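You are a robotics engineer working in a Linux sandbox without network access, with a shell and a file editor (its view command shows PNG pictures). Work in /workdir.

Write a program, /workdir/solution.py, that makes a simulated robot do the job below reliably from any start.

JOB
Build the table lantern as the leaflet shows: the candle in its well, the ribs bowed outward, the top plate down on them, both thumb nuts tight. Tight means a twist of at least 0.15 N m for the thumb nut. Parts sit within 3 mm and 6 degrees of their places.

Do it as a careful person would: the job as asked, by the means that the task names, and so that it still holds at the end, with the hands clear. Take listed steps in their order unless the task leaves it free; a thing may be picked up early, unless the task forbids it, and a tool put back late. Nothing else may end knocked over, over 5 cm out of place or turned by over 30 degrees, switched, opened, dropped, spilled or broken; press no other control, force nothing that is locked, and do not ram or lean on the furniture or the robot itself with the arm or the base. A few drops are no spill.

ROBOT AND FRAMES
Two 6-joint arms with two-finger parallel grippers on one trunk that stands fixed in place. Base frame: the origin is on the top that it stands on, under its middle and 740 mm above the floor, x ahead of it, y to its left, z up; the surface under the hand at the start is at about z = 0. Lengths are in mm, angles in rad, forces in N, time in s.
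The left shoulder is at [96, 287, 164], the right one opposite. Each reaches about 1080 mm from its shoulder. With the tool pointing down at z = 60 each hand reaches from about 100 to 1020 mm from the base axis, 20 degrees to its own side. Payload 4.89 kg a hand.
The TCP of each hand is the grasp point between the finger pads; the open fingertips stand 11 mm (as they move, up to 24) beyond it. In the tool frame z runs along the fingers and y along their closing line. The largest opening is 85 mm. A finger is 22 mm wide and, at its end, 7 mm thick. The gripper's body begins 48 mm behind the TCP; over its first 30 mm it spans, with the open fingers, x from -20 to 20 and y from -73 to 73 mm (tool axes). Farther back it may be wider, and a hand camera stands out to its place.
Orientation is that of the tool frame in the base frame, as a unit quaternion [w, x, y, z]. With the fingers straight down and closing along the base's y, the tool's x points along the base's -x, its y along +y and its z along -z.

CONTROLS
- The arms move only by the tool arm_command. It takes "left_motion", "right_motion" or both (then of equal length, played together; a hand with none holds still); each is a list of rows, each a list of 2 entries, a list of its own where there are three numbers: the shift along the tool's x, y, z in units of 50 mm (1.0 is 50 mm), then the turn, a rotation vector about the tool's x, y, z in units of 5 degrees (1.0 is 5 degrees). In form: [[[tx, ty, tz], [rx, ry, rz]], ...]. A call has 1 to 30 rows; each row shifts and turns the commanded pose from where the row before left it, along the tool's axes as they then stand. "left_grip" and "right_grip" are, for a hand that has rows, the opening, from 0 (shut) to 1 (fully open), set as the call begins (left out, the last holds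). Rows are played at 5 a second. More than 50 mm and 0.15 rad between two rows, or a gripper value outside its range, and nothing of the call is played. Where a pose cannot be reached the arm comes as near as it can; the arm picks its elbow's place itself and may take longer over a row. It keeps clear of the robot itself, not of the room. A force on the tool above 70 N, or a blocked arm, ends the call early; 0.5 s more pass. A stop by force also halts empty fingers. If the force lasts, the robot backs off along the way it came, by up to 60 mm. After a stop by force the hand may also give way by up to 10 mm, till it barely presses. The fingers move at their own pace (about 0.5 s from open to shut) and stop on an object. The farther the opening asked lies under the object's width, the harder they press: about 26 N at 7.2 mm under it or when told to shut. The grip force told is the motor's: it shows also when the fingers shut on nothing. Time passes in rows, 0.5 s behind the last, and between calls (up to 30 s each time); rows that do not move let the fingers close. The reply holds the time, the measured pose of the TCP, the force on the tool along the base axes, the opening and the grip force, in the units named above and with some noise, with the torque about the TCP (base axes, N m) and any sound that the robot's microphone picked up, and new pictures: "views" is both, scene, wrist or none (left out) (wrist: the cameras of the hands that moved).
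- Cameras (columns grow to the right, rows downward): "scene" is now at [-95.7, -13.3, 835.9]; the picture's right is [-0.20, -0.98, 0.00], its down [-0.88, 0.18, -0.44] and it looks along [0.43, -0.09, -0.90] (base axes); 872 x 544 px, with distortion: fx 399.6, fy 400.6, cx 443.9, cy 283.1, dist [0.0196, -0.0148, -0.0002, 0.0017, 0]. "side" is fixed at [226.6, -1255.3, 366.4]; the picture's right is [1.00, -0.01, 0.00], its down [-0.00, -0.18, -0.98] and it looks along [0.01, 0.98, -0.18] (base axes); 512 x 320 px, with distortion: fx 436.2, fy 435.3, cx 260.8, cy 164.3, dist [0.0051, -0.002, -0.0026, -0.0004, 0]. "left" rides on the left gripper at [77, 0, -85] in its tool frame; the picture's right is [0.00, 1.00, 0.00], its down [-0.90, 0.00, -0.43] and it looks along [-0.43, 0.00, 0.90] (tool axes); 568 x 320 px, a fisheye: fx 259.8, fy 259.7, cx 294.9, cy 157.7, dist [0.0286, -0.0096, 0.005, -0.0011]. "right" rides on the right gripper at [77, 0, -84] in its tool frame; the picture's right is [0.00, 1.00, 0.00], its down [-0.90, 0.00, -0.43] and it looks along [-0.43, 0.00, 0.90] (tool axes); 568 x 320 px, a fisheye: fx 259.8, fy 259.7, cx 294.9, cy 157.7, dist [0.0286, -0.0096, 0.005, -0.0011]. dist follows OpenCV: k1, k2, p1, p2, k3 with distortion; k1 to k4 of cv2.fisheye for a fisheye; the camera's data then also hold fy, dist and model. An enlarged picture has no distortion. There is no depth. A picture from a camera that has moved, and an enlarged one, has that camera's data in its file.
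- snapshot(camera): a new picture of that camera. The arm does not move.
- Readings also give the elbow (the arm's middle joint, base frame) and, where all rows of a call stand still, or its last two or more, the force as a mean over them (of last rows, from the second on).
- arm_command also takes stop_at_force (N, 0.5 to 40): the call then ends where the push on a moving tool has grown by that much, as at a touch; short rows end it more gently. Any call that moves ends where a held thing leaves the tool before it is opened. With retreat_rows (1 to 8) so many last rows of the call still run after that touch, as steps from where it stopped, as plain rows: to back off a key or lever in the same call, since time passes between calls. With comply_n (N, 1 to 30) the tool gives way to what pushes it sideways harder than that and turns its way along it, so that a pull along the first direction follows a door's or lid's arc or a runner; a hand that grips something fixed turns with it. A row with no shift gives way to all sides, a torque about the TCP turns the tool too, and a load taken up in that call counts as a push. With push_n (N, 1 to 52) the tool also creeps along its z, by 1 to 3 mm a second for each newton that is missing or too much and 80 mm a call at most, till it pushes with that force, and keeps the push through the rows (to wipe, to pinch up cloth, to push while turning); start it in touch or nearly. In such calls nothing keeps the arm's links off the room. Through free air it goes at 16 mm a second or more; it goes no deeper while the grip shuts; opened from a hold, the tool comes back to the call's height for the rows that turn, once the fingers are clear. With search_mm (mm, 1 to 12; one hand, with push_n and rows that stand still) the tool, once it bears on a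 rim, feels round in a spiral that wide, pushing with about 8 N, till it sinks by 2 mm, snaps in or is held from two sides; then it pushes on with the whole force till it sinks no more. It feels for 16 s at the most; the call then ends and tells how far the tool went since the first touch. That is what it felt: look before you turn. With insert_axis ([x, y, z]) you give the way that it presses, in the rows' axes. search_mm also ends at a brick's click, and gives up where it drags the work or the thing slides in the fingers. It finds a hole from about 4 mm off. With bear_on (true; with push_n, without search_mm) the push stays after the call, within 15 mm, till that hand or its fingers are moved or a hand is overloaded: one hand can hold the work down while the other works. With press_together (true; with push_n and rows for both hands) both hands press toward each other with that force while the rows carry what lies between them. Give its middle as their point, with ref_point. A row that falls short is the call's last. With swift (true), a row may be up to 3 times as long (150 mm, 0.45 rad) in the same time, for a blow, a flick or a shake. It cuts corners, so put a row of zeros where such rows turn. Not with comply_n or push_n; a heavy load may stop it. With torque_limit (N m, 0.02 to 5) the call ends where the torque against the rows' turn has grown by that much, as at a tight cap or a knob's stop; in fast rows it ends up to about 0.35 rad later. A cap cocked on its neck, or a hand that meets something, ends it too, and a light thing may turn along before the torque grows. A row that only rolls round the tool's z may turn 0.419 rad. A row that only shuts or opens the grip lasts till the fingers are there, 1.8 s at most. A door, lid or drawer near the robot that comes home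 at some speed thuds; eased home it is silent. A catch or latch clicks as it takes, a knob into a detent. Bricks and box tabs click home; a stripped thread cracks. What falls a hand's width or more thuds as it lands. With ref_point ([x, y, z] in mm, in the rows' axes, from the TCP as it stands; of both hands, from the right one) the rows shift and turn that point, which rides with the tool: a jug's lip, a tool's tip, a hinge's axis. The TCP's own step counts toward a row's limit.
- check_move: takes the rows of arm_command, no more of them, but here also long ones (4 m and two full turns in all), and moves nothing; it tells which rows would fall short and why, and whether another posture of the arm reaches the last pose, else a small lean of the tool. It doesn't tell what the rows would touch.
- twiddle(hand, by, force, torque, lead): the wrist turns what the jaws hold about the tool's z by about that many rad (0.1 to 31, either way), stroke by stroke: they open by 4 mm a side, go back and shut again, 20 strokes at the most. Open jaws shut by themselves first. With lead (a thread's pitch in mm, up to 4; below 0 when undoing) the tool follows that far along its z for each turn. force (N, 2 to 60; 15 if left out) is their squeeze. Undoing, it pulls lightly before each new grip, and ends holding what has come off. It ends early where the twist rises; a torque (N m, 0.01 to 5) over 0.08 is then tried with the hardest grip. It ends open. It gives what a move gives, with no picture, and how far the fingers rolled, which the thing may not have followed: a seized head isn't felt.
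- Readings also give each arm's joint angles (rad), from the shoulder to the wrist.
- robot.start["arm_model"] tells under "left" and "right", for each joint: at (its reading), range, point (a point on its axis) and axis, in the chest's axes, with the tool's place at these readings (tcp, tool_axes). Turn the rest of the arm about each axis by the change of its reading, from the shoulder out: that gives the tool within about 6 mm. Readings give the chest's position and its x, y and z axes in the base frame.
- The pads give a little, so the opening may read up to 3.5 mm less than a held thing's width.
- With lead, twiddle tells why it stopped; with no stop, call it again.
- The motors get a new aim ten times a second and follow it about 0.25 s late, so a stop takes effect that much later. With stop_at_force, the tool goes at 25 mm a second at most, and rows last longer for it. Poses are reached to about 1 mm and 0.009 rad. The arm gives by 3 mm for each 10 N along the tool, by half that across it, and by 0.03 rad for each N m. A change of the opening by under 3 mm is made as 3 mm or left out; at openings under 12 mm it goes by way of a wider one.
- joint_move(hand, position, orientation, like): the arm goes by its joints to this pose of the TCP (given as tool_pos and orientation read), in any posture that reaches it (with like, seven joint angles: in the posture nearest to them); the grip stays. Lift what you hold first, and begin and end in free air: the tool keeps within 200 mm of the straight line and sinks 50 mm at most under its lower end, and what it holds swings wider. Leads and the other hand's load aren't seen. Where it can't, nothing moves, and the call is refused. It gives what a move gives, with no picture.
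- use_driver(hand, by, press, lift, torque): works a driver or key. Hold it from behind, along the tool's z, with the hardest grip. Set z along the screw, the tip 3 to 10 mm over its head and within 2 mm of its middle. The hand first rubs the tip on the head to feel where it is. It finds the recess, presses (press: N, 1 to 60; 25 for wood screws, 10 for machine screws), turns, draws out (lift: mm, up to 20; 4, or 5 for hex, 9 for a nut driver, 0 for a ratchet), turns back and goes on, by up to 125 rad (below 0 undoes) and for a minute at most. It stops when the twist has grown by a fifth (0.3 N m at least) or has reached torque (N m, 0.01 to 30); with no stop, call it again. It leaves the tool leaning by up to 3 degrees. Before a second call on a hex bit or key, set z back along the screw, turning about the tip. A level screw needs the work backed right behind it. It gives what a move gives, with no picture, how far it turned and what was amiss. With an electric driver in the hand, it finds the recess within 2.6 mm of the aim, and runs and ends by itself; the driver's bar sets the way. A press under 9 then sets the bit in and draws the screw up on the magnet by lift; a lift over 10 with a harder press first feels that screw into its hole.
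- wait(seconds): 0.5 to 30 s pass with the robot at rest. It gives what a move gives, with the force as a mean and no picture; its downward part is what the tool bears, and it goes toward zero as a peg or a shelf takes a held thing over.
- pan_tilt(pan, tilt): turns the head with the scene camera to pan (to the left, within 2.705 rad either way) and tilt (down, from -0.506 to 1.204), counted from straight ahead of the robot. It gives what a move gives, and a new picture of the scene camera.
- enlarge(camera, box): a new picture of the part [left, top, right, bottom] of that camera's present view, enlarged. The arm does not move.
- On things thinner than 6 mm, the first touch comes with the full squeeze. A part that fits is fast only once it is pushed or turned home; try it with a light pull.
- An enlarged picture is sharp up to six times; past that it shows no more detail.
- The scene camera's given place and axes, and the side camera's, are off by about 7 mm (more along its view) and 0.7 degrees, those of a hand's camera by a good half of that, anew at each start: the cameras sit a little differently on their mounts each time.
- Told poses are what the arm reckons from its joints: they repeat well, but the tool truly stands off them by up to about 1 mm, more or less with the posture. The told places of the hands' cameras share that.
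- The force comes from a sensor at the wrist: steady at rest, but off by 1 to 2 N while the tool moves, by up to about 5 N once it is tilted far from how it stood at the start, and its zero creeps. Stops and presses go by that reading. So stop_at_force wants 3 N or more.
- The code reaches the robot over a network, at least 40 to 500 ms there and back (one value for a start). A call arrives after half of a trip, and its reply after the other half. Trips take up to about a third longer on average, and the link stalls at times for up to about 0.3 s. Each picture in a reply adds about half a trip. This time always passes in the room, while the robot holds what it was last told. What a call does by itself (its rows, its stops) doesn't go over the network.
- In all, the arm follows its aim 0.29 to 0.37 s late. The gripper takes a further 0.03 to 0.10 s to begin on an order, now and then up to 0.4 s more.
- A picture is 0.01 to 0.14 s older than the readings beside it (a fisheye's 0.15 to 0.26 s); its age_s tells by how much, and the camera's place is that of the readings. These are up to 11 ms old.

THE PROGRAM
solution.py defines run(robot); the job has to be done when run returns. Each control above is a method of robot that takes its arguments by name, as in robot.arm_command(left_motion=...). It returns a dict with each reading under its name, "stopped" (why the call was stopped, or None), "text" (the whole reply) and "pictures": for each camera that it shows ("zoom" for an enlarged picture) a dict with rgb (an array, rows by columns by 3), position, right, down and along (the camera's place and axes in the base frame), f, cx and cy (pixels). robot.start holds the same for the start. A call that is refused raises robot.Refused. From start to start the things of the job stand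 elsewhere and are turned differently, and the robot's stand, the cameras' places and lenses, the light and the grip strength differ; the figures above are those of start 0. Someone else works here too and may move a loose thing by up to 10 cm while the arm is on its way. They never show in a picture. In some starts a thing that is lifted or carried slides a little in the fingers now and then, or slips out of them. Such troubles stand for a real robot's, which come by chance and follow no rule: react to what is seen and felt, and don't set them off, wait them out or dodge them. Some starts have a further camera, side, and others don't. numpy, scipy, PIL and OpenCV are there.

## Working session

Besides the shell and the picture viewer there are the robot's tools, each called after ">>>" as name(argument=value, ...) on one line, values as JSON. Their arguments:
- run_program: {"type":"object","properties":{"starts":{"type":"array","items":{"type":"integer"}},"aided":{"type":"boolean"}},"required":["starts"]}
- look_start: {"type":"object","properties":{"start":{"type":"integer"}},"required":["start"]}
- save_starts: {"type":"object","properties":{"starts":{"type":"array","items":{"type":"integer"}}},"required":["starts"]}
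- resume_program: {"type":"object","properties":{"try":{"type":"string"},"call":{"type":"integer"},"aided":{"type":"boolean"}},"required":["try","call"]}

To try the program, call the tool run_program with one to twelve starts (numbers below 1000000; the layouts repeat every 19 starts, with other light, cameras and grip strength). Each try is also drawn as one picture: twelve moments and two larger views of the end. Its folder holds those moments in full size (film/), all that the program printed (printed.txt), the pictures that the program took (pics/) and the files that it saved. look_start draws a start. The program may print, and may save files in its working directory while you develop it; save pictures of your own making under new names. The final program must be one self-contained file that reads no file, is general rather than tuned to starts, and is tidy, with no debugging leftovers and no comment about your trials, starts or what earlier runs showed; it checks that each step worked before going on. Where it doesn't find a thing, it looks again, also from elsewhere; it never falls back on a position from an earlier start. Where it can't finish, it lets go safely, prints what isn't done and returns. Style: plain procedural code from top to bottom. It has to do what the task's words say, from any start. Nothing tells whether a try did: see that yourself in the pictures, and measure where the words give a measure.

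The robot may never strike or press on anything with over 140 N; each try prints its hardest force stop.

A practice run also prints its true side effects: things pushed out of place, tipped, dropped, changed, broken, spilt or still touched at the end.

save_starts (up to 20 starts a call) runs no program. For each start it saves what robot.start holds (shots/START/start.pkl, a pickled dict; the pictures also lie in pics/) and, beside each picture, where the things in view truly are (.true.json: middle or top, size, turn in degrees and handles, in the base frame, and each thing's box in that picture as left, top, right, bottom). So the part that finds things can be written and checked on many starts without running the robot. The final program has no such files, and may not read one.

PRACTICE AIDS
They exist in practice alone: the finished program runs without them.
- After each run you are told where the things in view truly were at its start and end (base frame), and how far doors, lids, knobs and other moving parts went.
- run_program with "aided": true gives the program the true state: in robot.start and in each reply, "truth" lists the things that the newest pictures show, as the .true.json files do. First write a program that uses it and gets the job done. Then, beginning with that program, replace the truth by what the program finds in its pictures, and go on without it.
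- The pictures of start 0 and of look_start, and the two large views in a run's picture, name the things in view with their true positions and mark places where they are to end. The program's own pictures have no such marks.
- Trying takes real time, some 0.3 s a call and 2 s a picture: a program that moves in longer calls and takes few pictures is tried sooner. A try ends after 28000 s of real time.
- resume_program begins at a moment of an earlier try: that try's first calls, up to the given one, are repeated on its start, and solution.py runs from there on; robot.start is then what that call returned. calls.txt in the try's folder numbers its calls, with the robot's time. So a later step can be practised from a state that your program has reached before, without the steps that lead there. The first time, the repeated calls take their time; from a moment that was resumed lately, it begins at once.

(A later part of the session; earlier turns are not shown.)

```bash
cd /workdir; wc -l src/*.py; cat src/p1_arm.py
```

```text
  457 src/p1_arm.py
  152 src/p2_parts.py
  412 src/p3_see.py
  328 src/p4_look.py
  562 src/p5_do.py
 1911 total
"""Builds the table lantern: candle, six ribs, top plate, two thumb nuts.

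Lengths are in mm and angles in rad. A pose is a 4 x 4 matrix in the base frame.
"""
import cv2
import numpy as np
from scipy import ndimage
from scipy.spatial import cKDTree
from scipy.spatial.distance import cdist
from scipy.spatial.transform import Rotation

HANDS = ('left', 'right')
OTHER = {'left': 'right', 'right': 'left'}
UP = np.array([0, 0, 1.0])
DOWN = np.diag([-1.0, 1.0, -1.0, 1.0])
STILL = [[[0, 0, 0], [0, 0, 0]]]
NO_BALLS = np.zeros((0, 4))

readings = {}   # the robot's newest readings
arms = {}       # per hand: the arm's shape, commanded pose, opening, camera and load
things = {}     # per part: its kind and its pose, as last seen
room = {}       # the walls and whatever else stays put
dice = np.random.default_rng(0)


class Trouble(Exception):
    """A step did not go as it should."""


# ---------------------------------------------------------------- poses

def shift(x=0.0, y=0.0, z=0.0):
    pose = np.eye(4)
    pose[:3, 3] = x, y, z
    return pose


def turn(x=0.0, y=0.0, z=0.0):
    pose = np.eye(4)
    pose[:3, :3] = Rotation.from_rotvec([x, y, z]).as_matrix()
    return pose


def above(pose, height):
    return shift(z=height) @ pose


def behind(pose, distance):
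    return pose @ shift(z=-distance)


def inverse(pose):
    return np.linalg.inv(pose)


def apply(pose, points):
    return np.asarray(points) @ pose[:3, :3].T + pose[:3, 3]


def unit(vectors):
    return vectors / (np.linalg.norm(vectors, axis=-1, keepdims=True) + 1e-12)


def rotvec(pose):
    return Rotation.from_matrix(pose[..., :3, :3]).as_rotvec()


def yaw_of(pose):
    return np.arctan2(pose[1, 0], pose[0, 0])


def apart(a, b):
    """Distance and angle between two poses."""
    return np.linalg.norm(a[:3, 3] - b[:3, 3]), np.linalg.norm(rotvec(inverse(a) @ b))


def straight(a, b, step):
    """Poses from a (left out) to b along a line, at most step apart."""
    distance, angle = apart(a, b)
    count = max(1, int(np.ceil(max(distance / step, angle / min(0.14, step / 150)))))
    spin, way = rotvec(inverse(a) @ b), b[:3, 3] - a[:3, 3]
    return [shift(*way * k / count) @ a @ turn(*spin * k / count) for k in range(1, count + 1)]


# ---------------------------------------------------------------- the arms' shape

def arm_shape(start, hand):
    """Link lengths and joint ranges, from the robot's own model."""
    model = start['arm_model'][hand]
    points, axes = np.array(model['point']), np.array(model['axis'])
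    in_plane = points - np.outer((points - points[0]) @ axes[1], axes[1])
    return dict(foot=points[0] + start['chest position'], side=np.sign(axes[0][2]),
                upper=np.linalg.norm(in_plane[3] - in_plane[1]),
                fore=np.linalg.norm(in_plane[4] - in_plane[3]),
                offset=(points[5] - points[0]) @ axes[1],
                wrist=abs((points[6] - points[5]) @ axes[5]),
                tool=abs((model['tcp'] - points[5]) @ axes[6]),
                range=np.delete(np.array(model['range']), 2, 0))


def joints_for(hand, poses):
    """The six joint angles for each pose; the elbow is straight where it is out of reach."""
    arm = arms[hand]
    poses = np.reshape(poses, (-1, 4, 4))
    x, z = poses[:, :3, 0], poses[:, :3, 2]
    wrist = poses[:, :3, 3] - arm['tool'] * z - arm['foot']
    sine = arm['offset'] / np.hypot(*wrist[:, :2].T)
    heading = np.arctan2(wrist[:, 1], wrist[:, 0]) - np.arcsin(sine.clip(-1, 1))
    ahead = np.c_[np.cos(heading), np.sin(heading), 0 * heading]
    across = np.cross(UP, ahead)
    link = unit(np.cross(z, across))
    reach = wrist - arm['wrist'] * link
    out, up = (reach * ahead).sum(1), reach[:, 2]
    cosine = (out**2 + up**2 - arm['upper']**2 - arm['fore']**2) / (2 * arm['upper'] * arm['fore'])
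    elbow = np.arccos(cosine.clip(-1, 1)) * (abs(sine) < 0.95)
    lean = np.arctan2(out, up) - np.arctan2(arm['fore'] * np.sin(elbow), arm['upper'] + arm['fore'] * np.cos(elbow))
    pitch = lean + elbow + np.arctan2(link[:, 2], (link * ahead).sum(1))
    swing = np.arccos((arm['side'] * (z * across).sum(1)).clip(-1, 1))
    roll = np.arctan2(-(x * np.cross(z, link)).sum(1), -(x * link).sum(1))
    return np.c_[arm['side'] * heading, lean, elbow, pitch, swing, arm['side'] * roll]


def joints_now(hand):
    return joints_for(hand, arms[hand]['aim'])[0]


def posture(hand, joints):
    """The tool's poses and the arm's links (end, end, radius) at these joint angles."""
    arm = arms[hand]
    heading, lean, elbow, pitch, swing, roll = np.reshape(joints, (-1, 6)).T[..., None]
    side = arm['side']
    ahead = np.hstack([np.cos(heading), side * np.sin(heading), 0 * heading])
    inward = side * np.cross(UP, ahead)
    foot = arm['foot'] + 0 * ahead
    bend = foot + arm['upper'] * (np.sin(lean) * ahead + np.cos(lean) * UP)
    end = bend + arm['fore'] * (np.sin(lean + elbow) * ahead + np.cos(lean + elbow) * UP)
    link = np.cos(lean + elbow - pitch) * ahead - np.sin(lean + elbow - pitch) * UP
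    z = np.cos(swing) * inward + side * np.sin(swing) * np.cross(inward, link)
    x = -np.cos(roll) * link - side * np.sin(roll) * np.cross(z, link)
    knuckle = end + abs(arm['offset']) * inward
    wrist = knuckle + arm['wrist'] * link
    poses = np.tile(np.eye(4), (len(z), 1, 1))
    poses[:, :3] = np.stack([x, np.cross(z, x), z, wrist + arm['tool'] * z], axis=2)
    links = [(foot - 130 * UP, foot + 15 * UP, 76), (foot, foot + 160 * inward, 68),
             (foot + 138 * inward, bend + 138 * inward, 60), (bend + 160 * inward, bend, 66),
             (bend + 7 * inward, end + 7 * inward, 52), (end - 20 * inward, knuckle, 48),
             (knuckle - 30 * link, wrist, 48), (wrist - 30 * z, wrist + (arm['tool'] - 165) * z, 44)]
    return poses, links


def finger_tip(width):
    """How far the fingertips stand beyond the TCP at this opening."""
    return np.sqrt(57.5**2 - (width / 2 - 5.7)**2) - 33.0


def hand_boxes(width):
    """The fingers (8), knuckles (6), body and camera (4) as boxes (low corner, high corner) in the tool frame."""
    face, tip = width / 2, finger_tip(width)
    knee = tip - 44.5
    finger = np.array([[[-11, face, knee + 5], [11, face + 7, tip]],
                       [[-7.5, face, knee], [7.5, face + 13.5, tip - 6]],
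                       [[-14.5, face, knee - 13], [14.5, face + 20, knee + 4]],
                       [[-14, face, knee - 13], [14, face + 32, knee - 1]],
                       [[-14, 0, knee - 28], [14, face / 2 + 52, knee - 13]],
                       [[-14, 0, -95], [14, face / 4 + 64, knee - 28]],
                       [[-19.5, 0, -90], [19.5, max(face + 14, 20), knee - 8]]])
    mirrored = np.sort(finger * [1, -1, 1], axis=1)
    body = [[[-58, -18, -170], [38, 18, -77]], [[-29, -29, -170], [29, 29, -85]], [[-18, -41, -170], [18, 41, -85]],
            [[30, -20, -115], [100, 20, -76]]]
    return np.vstack([finger[:4], mirrored[:4], finger[4:], mirrored[4:], body])


# ---------------------------------------------------------------- keeping clear

def beads(a, b, radius, step):
    """Balls (x, y, z, radius) strung from a to b."""
    count = int(np.linalg.norm(np.subtract(b, a)) / step) + 2
    return np.c_[np.linspace(a, b, count), np.full(count, radius)]


def placed(pose, balls):
    return np.c_[apply(pose, balls[:, :3]), balls[:, 3]]


def foot_balls(hand):
    return beads(arms[hand]['foot'] - 130 * UP, arms[hand]['foot'] + 15 * UP, 98, 30)


def arm_balls(hand, joints):
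    """An arm with its hand, as balls."""
    poses, links = posture(hand, joints)
    face = arms[hand]['width'] / 2
    balls = [foot_balls(hand)] + [beads(a[0], b[0], radius + 15, 30) for a, b, radius in links[1:]]
    palm = [beads([0, -45, -65], [0, 45, -65], 42, 30), beads([0, 0, -110], [0, 0, -140], 58, 30), beads([0, 0, -95], [78, 0, -95], 40, 30)]
    fingers = [beads([0, side * (face + 2), 10], [0, side * (face + 17), -30], 20, 12) for side in (-1, 1)]
    return np.vstack(balls + [placed(poses[0], np.vstack(palm + fingers))])


def obstacles(hand, other_at=None, skip=()):
    """All that this hand's arm has to keep clear of, as balls; of the other arm just the foot, unless its joints are given."""
    balls = [*room['fixed'].values(), foot_balls(OTHER[hand]) if other_at is None else arm_balls(OTHER[hand], other_at)]
    return np.vstack(balls + [placed(thing['pose'], BALLS[thing['kind']]) for name, thing in things.items()
                              if name not in skip and name != arms[hand]['load']])


def link_gap(a, b, points):
    """Distances from points (n or 1, m, 3) to the segments from a to b (n, 3)."""
    way, to = (b - a)[:, None], points - a[:, None]
    along = np.clip((to * way).sum(2) / (way * way).sum(2), 0, 1)
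    return np.linalg.norm(to - along[..., None] * way, axis=2)


def clearance(hand, joints, balls, width, load=None):
    """For each posture, the room that the hand, its load (balls in the tool frame) and the arm have to spare."""
    joints = np.reshape(joints, (-1, 6))
    arm, (_, lean, elbow, pitch, swing, _) = arms[hand], joints.T
    out = arm['upper'] * np.sin(lean) + arm['fore'] * np.sin(lean + elbow) + arm['wrist'] * np.cos(lean + elbow - pitch)
    # How far the joints are from their stops, and from the postures in which the arm could flip over.
    leeway = np.c_[joints - arm['range'][:, 0], arm['range'][:, 1] - joints,
                   (elbow - 0.15) / 3, 1.35 - abs(swing - np.pi / 2), (out - 40) / 400].min(1)
    valid = leeway > 0
    result = np.where(valid, 200 * leeway - 10, -1000)
    if not valid.any():
        return result
    poses, links = posture(hand, joints[valid])
    boxes = hand_boxes(width)
    corners = np.array([[box[i, 0], box[j, 1], box[k, 2], 0] for box in boxes for i, j, k in np.ndindex(2, 2, 2)])
    outer = corners if load is None else np.vstack([corners, load])
    points = outer[:, :3] @ poses[:, :3, :3].transpose(0, 2, 1) + poses[:, None, :3, 3]
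    gaps = [8 * (points[..., 2] - outer[:, 3] - room['floor']).min(1), (room['walls'] - points[..., :2]).min((1, 2)) - 15]
    for index, (a, b, radius) in enumerate(links):
        if index > 0:
            gaps.append((link_gap(a, b, balls[None, :, :3]) - balls[:, 3]).min(1) - radius - 5)
            gaps.append((room['walls'] - np.maximum(a, b)[:, :2]).min(1) - radius - 10)
            gaps.append(np.minimum(a, b)[:, 2] - radius - 10)
        if index < 5:
            gaps.append((link_gap(a, b, points) - outer[:, 3]).min(1) - radius - 15)
        if index < 3:
            gaps += [link_gap(a, b, np.stack([c, d], 1)).min(1) - radius - size - 10 for c, d, size in links[5:]]
    gaps = np.min(gaps, axis=0)
    for index, pose in enumerate(poses):
        near = placed(inverse(pose), balls)
        near = near[np.linalg.norm(near[:, :3], axis=1) - near[:, 3] < 190]
        if len(near):
            outside = np.maximum(boxes[:, None, 0] - near[:, :3], near[:, :3] - boxes[:, None, 1])
            distance = np.linalg.norm(np.maximum(outside, 0), axis=2) + np.minimum(outside.max(2), 0)
            gaps[index] = min(gaps[index], (distance - near[:, 3]).min())
            if load is not None:
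                distance = np.linalg.norm(load[:, None, :3] - near[:, :3], axis=2)
                gaps[index] = min(gaps[index], (distance - near[:, 3] - load[:, 3:]).min())
    result[valid] = np.minimum(result[valid], gaps)
    return result


def load_balls(hand):
    """What the hand carries, as balls in the tool frame, with room for it to slide in the fingers."""
    name = arms[hand]['load']
    if name is None:
        return None
    balls = placed(arms[hand]['hold'], BALLS[things[name]['kind']][::2])
    return np.vstack([balls, balls[1::2] + [0, 0, 25, 0]])


def sweep(hand, a, b, step):
    """Postures along the straight joint move from a (left out) to b, the tool going at most step (or a row's turn) between them."""
    poses = posture(hand, np.linspace(a, b, 60))[0]
    lengths = np.linalg.norm(np.diff(poses[:, :3, 3], axis=0), axis=1) / step
    angles = np.linalg.norm(rotvec(inverse(poses[:-1]) @ poses[1:]), axis=1) / 0.14
    gone = np.r_[0, np.cumsum(np.maximum(np.maximum(lengths, angles), abs(b - a).max() / 59 / 0.2) + 1e-9)]
    shares = np.interp(np.linspace(0, gone[-1], int(gone[-1]) + 2), gone, np.linspace(0, 1, 60))
    return a + shares[1:, None] * (b - a)


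def find_route(hand, goal, balls, width, margin=12.0):
    """Postures that lead from where the arm is to the goal pose without touching anything, or None."""
    arm, load = arms[hand], load_balls(hand)
    ends = joints_for(hand, [arm['aim'], goal])
    spare = clearance(hand, ends, balls, width, load)
    if spare[1] < 0:
        return None
    needed = max(min(margin, spare.min() - 1), -25)
    known = {}

    def free(a, b):
        key = (a.tobytes(), b.tobytes())
        if key not in known:
            postures = sweep(hand, a, b, 15)[::-1]
            known[key] = all(clearance(hand, postures[k::4], balls, width, load).min(initial=needed) >= needed for k in (0, 2, 1, 3))
        return known[key]

    def raised(pose, height):
        return shift(z=max(0, height - pose[2, 3])) @ pose

    routes = [[ends[0], *joints_for(hand, [raised(arm['aim'], height), raised(goal, height)]), ends[1]]
              for height in (0, 120, 200, 260, 330, 400, 480)]
    for route in routes:
        if all(free(a, b) for a, b in zip(route, route[1:])):
            return route
    exits = [[route[k] for route in routes if free(ends[k - 1], route[k])] for k in (1, 2)]
    for attempt in range(300 if all(exits) else 0):
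        first, last = (options[dice.integers(len(options))] for options in exits)
        via = first + dice.random() * (last - first) + dice.normal(size=6) * [0.5, 0.4, 0.5, 0, 0, 0.5]
        via[3] = via[1] + via[2] + (first + last)[1:4] @ [-0.5, -0.5, 0.5]
        if clearance(hand, via, balls, width, load)[0] >= needed and free(first, via) and free(via, last):
            return [ends[0], first, via, last, ends[1]]
    return find_route(hand, goal, balls, width, 3.0) if needed > 3 else None


def plan(hand, goal, later=(), width=None, alone=False):
    """Routes (hand, postures) that bring this hand to the goal and leave it room for later poses; or None.
    The other arm first makes way if it has to, unless this hand is to move alone."""
    other, width = OTHER[hand], width or arms[hand]['width']
    joints, now = joints_for(hand, [arms[hand]['aim'], goal, *later]), joints_now(other)
    needed = [np.vstack([arm_balls(hand, each) for each in postures]) for postures in (joints[1:], np.linspace(*joints[:2], 5)[:-1])]

    def gaps(park):
        balls = arm_balls(other, park)
        return np.array([(cdist(balls[:, :3], mine[:, :3]) - balls[:, 3:] - mine[:, 3]).min() for mine in needed])

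    parks, in_the_way = now[None], obstacles(other, joints[0])
    if not alone and gaps(now).min() < 40:
        parks = np.array([[heading, lean, elbow, lean + elbow, np.pi / 2, np.clip(now[5], -1.5, 1.5)]
                          for heading in np.arange(-2.0, 2.01, 0.2)
                          for lean, elbow in ((0.1, 1.3), (0.05, 0.8), (-0.25, 1.5), (-0.3, 0.9), (-0.6, 1.5), (0.4, 0.5))])
        parks = np.vstack([now, parks[clearance(other, parks, in_the_way, arms[other]['width'], load_balls(other)) > 10]])
    merits = np.array([np.minimum(gaps(park), 70) @ [1, 0.5] - 12 * abs(park - now)[:3].sum() for park in parks])
    for index in np.argsort(-merits)[:5]:
        park = parks[index]
        if clearance(hand, joints[1:], arm_balls(other, park), width).min() > (-5 if alone else 0):
            aside = find_route(other, posture(other, park)[0][0], in_the_way, arms[other]['width']) if index else []
            route = aside is not None and find_route(hand, goal, obstacles(hand, park), width)
            if route:
                return [(other, aside), (hand, route)]
    return None


def rooms_at(hand, poses, width, rises=(0,), backs=(), skip=(), load=None):
    """For each tool pose, the least clearance at these distances above and behind it, given that the other arm can make way."""
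    poses, balls = np.reshape(poses, (-1, 4, 4)), obstacles(hand, None, skip)
    spare = np.full(len(poses), 1000.0)
    for moved in [above(poses, rise) for rise in rises] + [behind(poses, back) for back in backs]:
        open_ = spare > -5
        spare[open_] = np.minimum(spare[open_], clearance(hand, joints_for(hand, moved[open_]), balls, width, load))
    return spare


def effort(hand, poses):
    """How far the arm's joints are from each pose."""
    return abs(joints_for(hand, poses) - joints_now(hand)) @ [2, 1, 1, 0, 1, 0.5]


# ---------------------------------------------------------------- moving

def note(reply):
    readings.update({key: value for key, value in reply.items() if key != 'pictures'})
    return reply


def tool_pose(hand):
    w, x, y, z = readings[hand + '_orientation']
    pose = shift(*readings[hand + '_tool_pos'])
    pose[:3, :3] = Rotation.from_quat([x, y, z, w]).as_matrix()
    return pose


def follow(hand):
    """Corrects the commanded pose from the readings where the arm has ended up off it, and keeps track of the load."""
    arm, aim, told = arms[hand], arms[hand]['aim'], tool_pose(hand)
    distance, angle = apart(aim, told)
    if distance > 1.5:
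        aim[:3, 3] = told[:3, 3]
    if angle > 0.012:
        aim[:3, :3] = told[:3, :3]
    if arm['load']:
        things[arm['load']]['pose'] = told @ arm['hold']


def play(robot, hand, poses, **options):
    """Leads the tool through the poses. Returns why it was stopped, or None."""
    arm = arms[hand]
    whole = np.array([arm['aim'], *poses])
    for first in range(0, len(poses), 30):
        chain = whole[first:first + 31]
        steps = inverse(chain[:-1]) @ chain[1:]
        rows = [[(step[:3, 3] / 50).tolist(), (np.degrees(rotvec(step)) / 5).tolist()] for step in steps]
        reply = note(robot.arm_command(**{hand + '_motion': rows}, **options))
        arm['aim'] = chain[-1].copy()
        follow(hand)
        if arm['load'] and 'left the tool' in (reply['stopped'] or ''):
            raise Trouble(f'the {arm["load"]} has slipped out of the fingers')
        if reply['stopped']:
            return reply['stopped']
    return None


def slide(robot, hand, goal, step=40, **options):
    """Moves the tool to the goal in a straight line. Returns why it was stopped, or None."""
    return play(robot, hand, [*straight(arms[hand]['aim'], goal, step), goal], **options)


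def wrist_roll(hand, poses):
    """Where the wrist's last joint stands at these poses, counted clockwise as seen from behind the tool."""
    return arms[hand]['side'] * joints_for(hand, poses)[:, 5]


def roll(robot, hand, to, step=0.4, **options):
    """Turns the tool about its own axis till the wrist's last joint stands there. Returns why it was stopped, or None."""
    angle = to - wrist_roll(hand, arms[hand]['aim'])[0]
    count = min(int(abs(angle) / step) + 1, 29)
    rows = [[[0, 0, 0], [0, 0, np.degrees(angle / count) / 5]]] * count
    reply = note(robot.arm_command(**{hand + '_motion': rows + STILL}, **options))
    arms[hand]['aim'] = arms[hand]['aim'] @ turn(z=angle)
    follow(hand)
    return reply['stopped']


def set_fingers(robot, hand, width):
    note(robot.arm_command(**{hand + '_motion': STILL * 2, hand + '_grip': width / 85}))
    arms[hand]['width'] = max(readings[hand + '_width'], 0.0)
    follow(hand)


def drive(robot, routes):
    """Takes the arms along their routes, one after the other."""
    for hand, route in routes:
        legs = [posture(hand, sweep(hand, a, b, 45))[0] for a, b in zip(route, route[1:]) if abs(a - b).max() > 1e-6]
        if legs:
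            stopped = play(robot, hand, [pose for leg in legs for pose in (*leg, leg[-1])])
            distance, angle = apart(tool_pose(hand), legs[-1][-1])
            if stopped or distance > 8 or angle > 0.03:
                raise Trouble(f'the {hand} arm did not get there: {stopped}')


def go(robot, hand, goal, later=(), alone=False):
    """Takes the tool to the goal pose by a free way."""
    routes = plan(hand, goal, later, alone=alone)
    if routes is None:
        raise Trouble(f'the {hand} arm has no free way')
    drive(robot, routes)


def rise(robot, hand, height):
    """Lifts the hand to this height, or as far as it has room. Where it is hemmed in, it steps aside."""
    arm, balls = arms[hand], obstacles(hand, joints_now(OTHER[hand]))
    for attempt in range(3):
        if arm['aim'][2, 3] > height - 10:
            return
        steps = [shift(*aside) @ arm['aim'] for aside in polygon(20, 12)]
        spare = clearance(hand, joints_for(hand, steps), balls, arm['width'], load_balls(hand))
        if attempt and spare.max() > 3:
            slide(robot, hand, steps[spare.argmax()], 10)
        poses = np.array([arm['aim'], *straight(arm['aim'], above(arm['aim'], height - arm['aim'][2, 3]), 25)])
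        spare = clearance(hand, joints_for(hand, poses), balls, arm['width'])
        count = np.cumprod(spare > min(spare[0], 2) - 2).sum()
        play(robot, hand, [*poses[1:count], poses[count - 1]])
```

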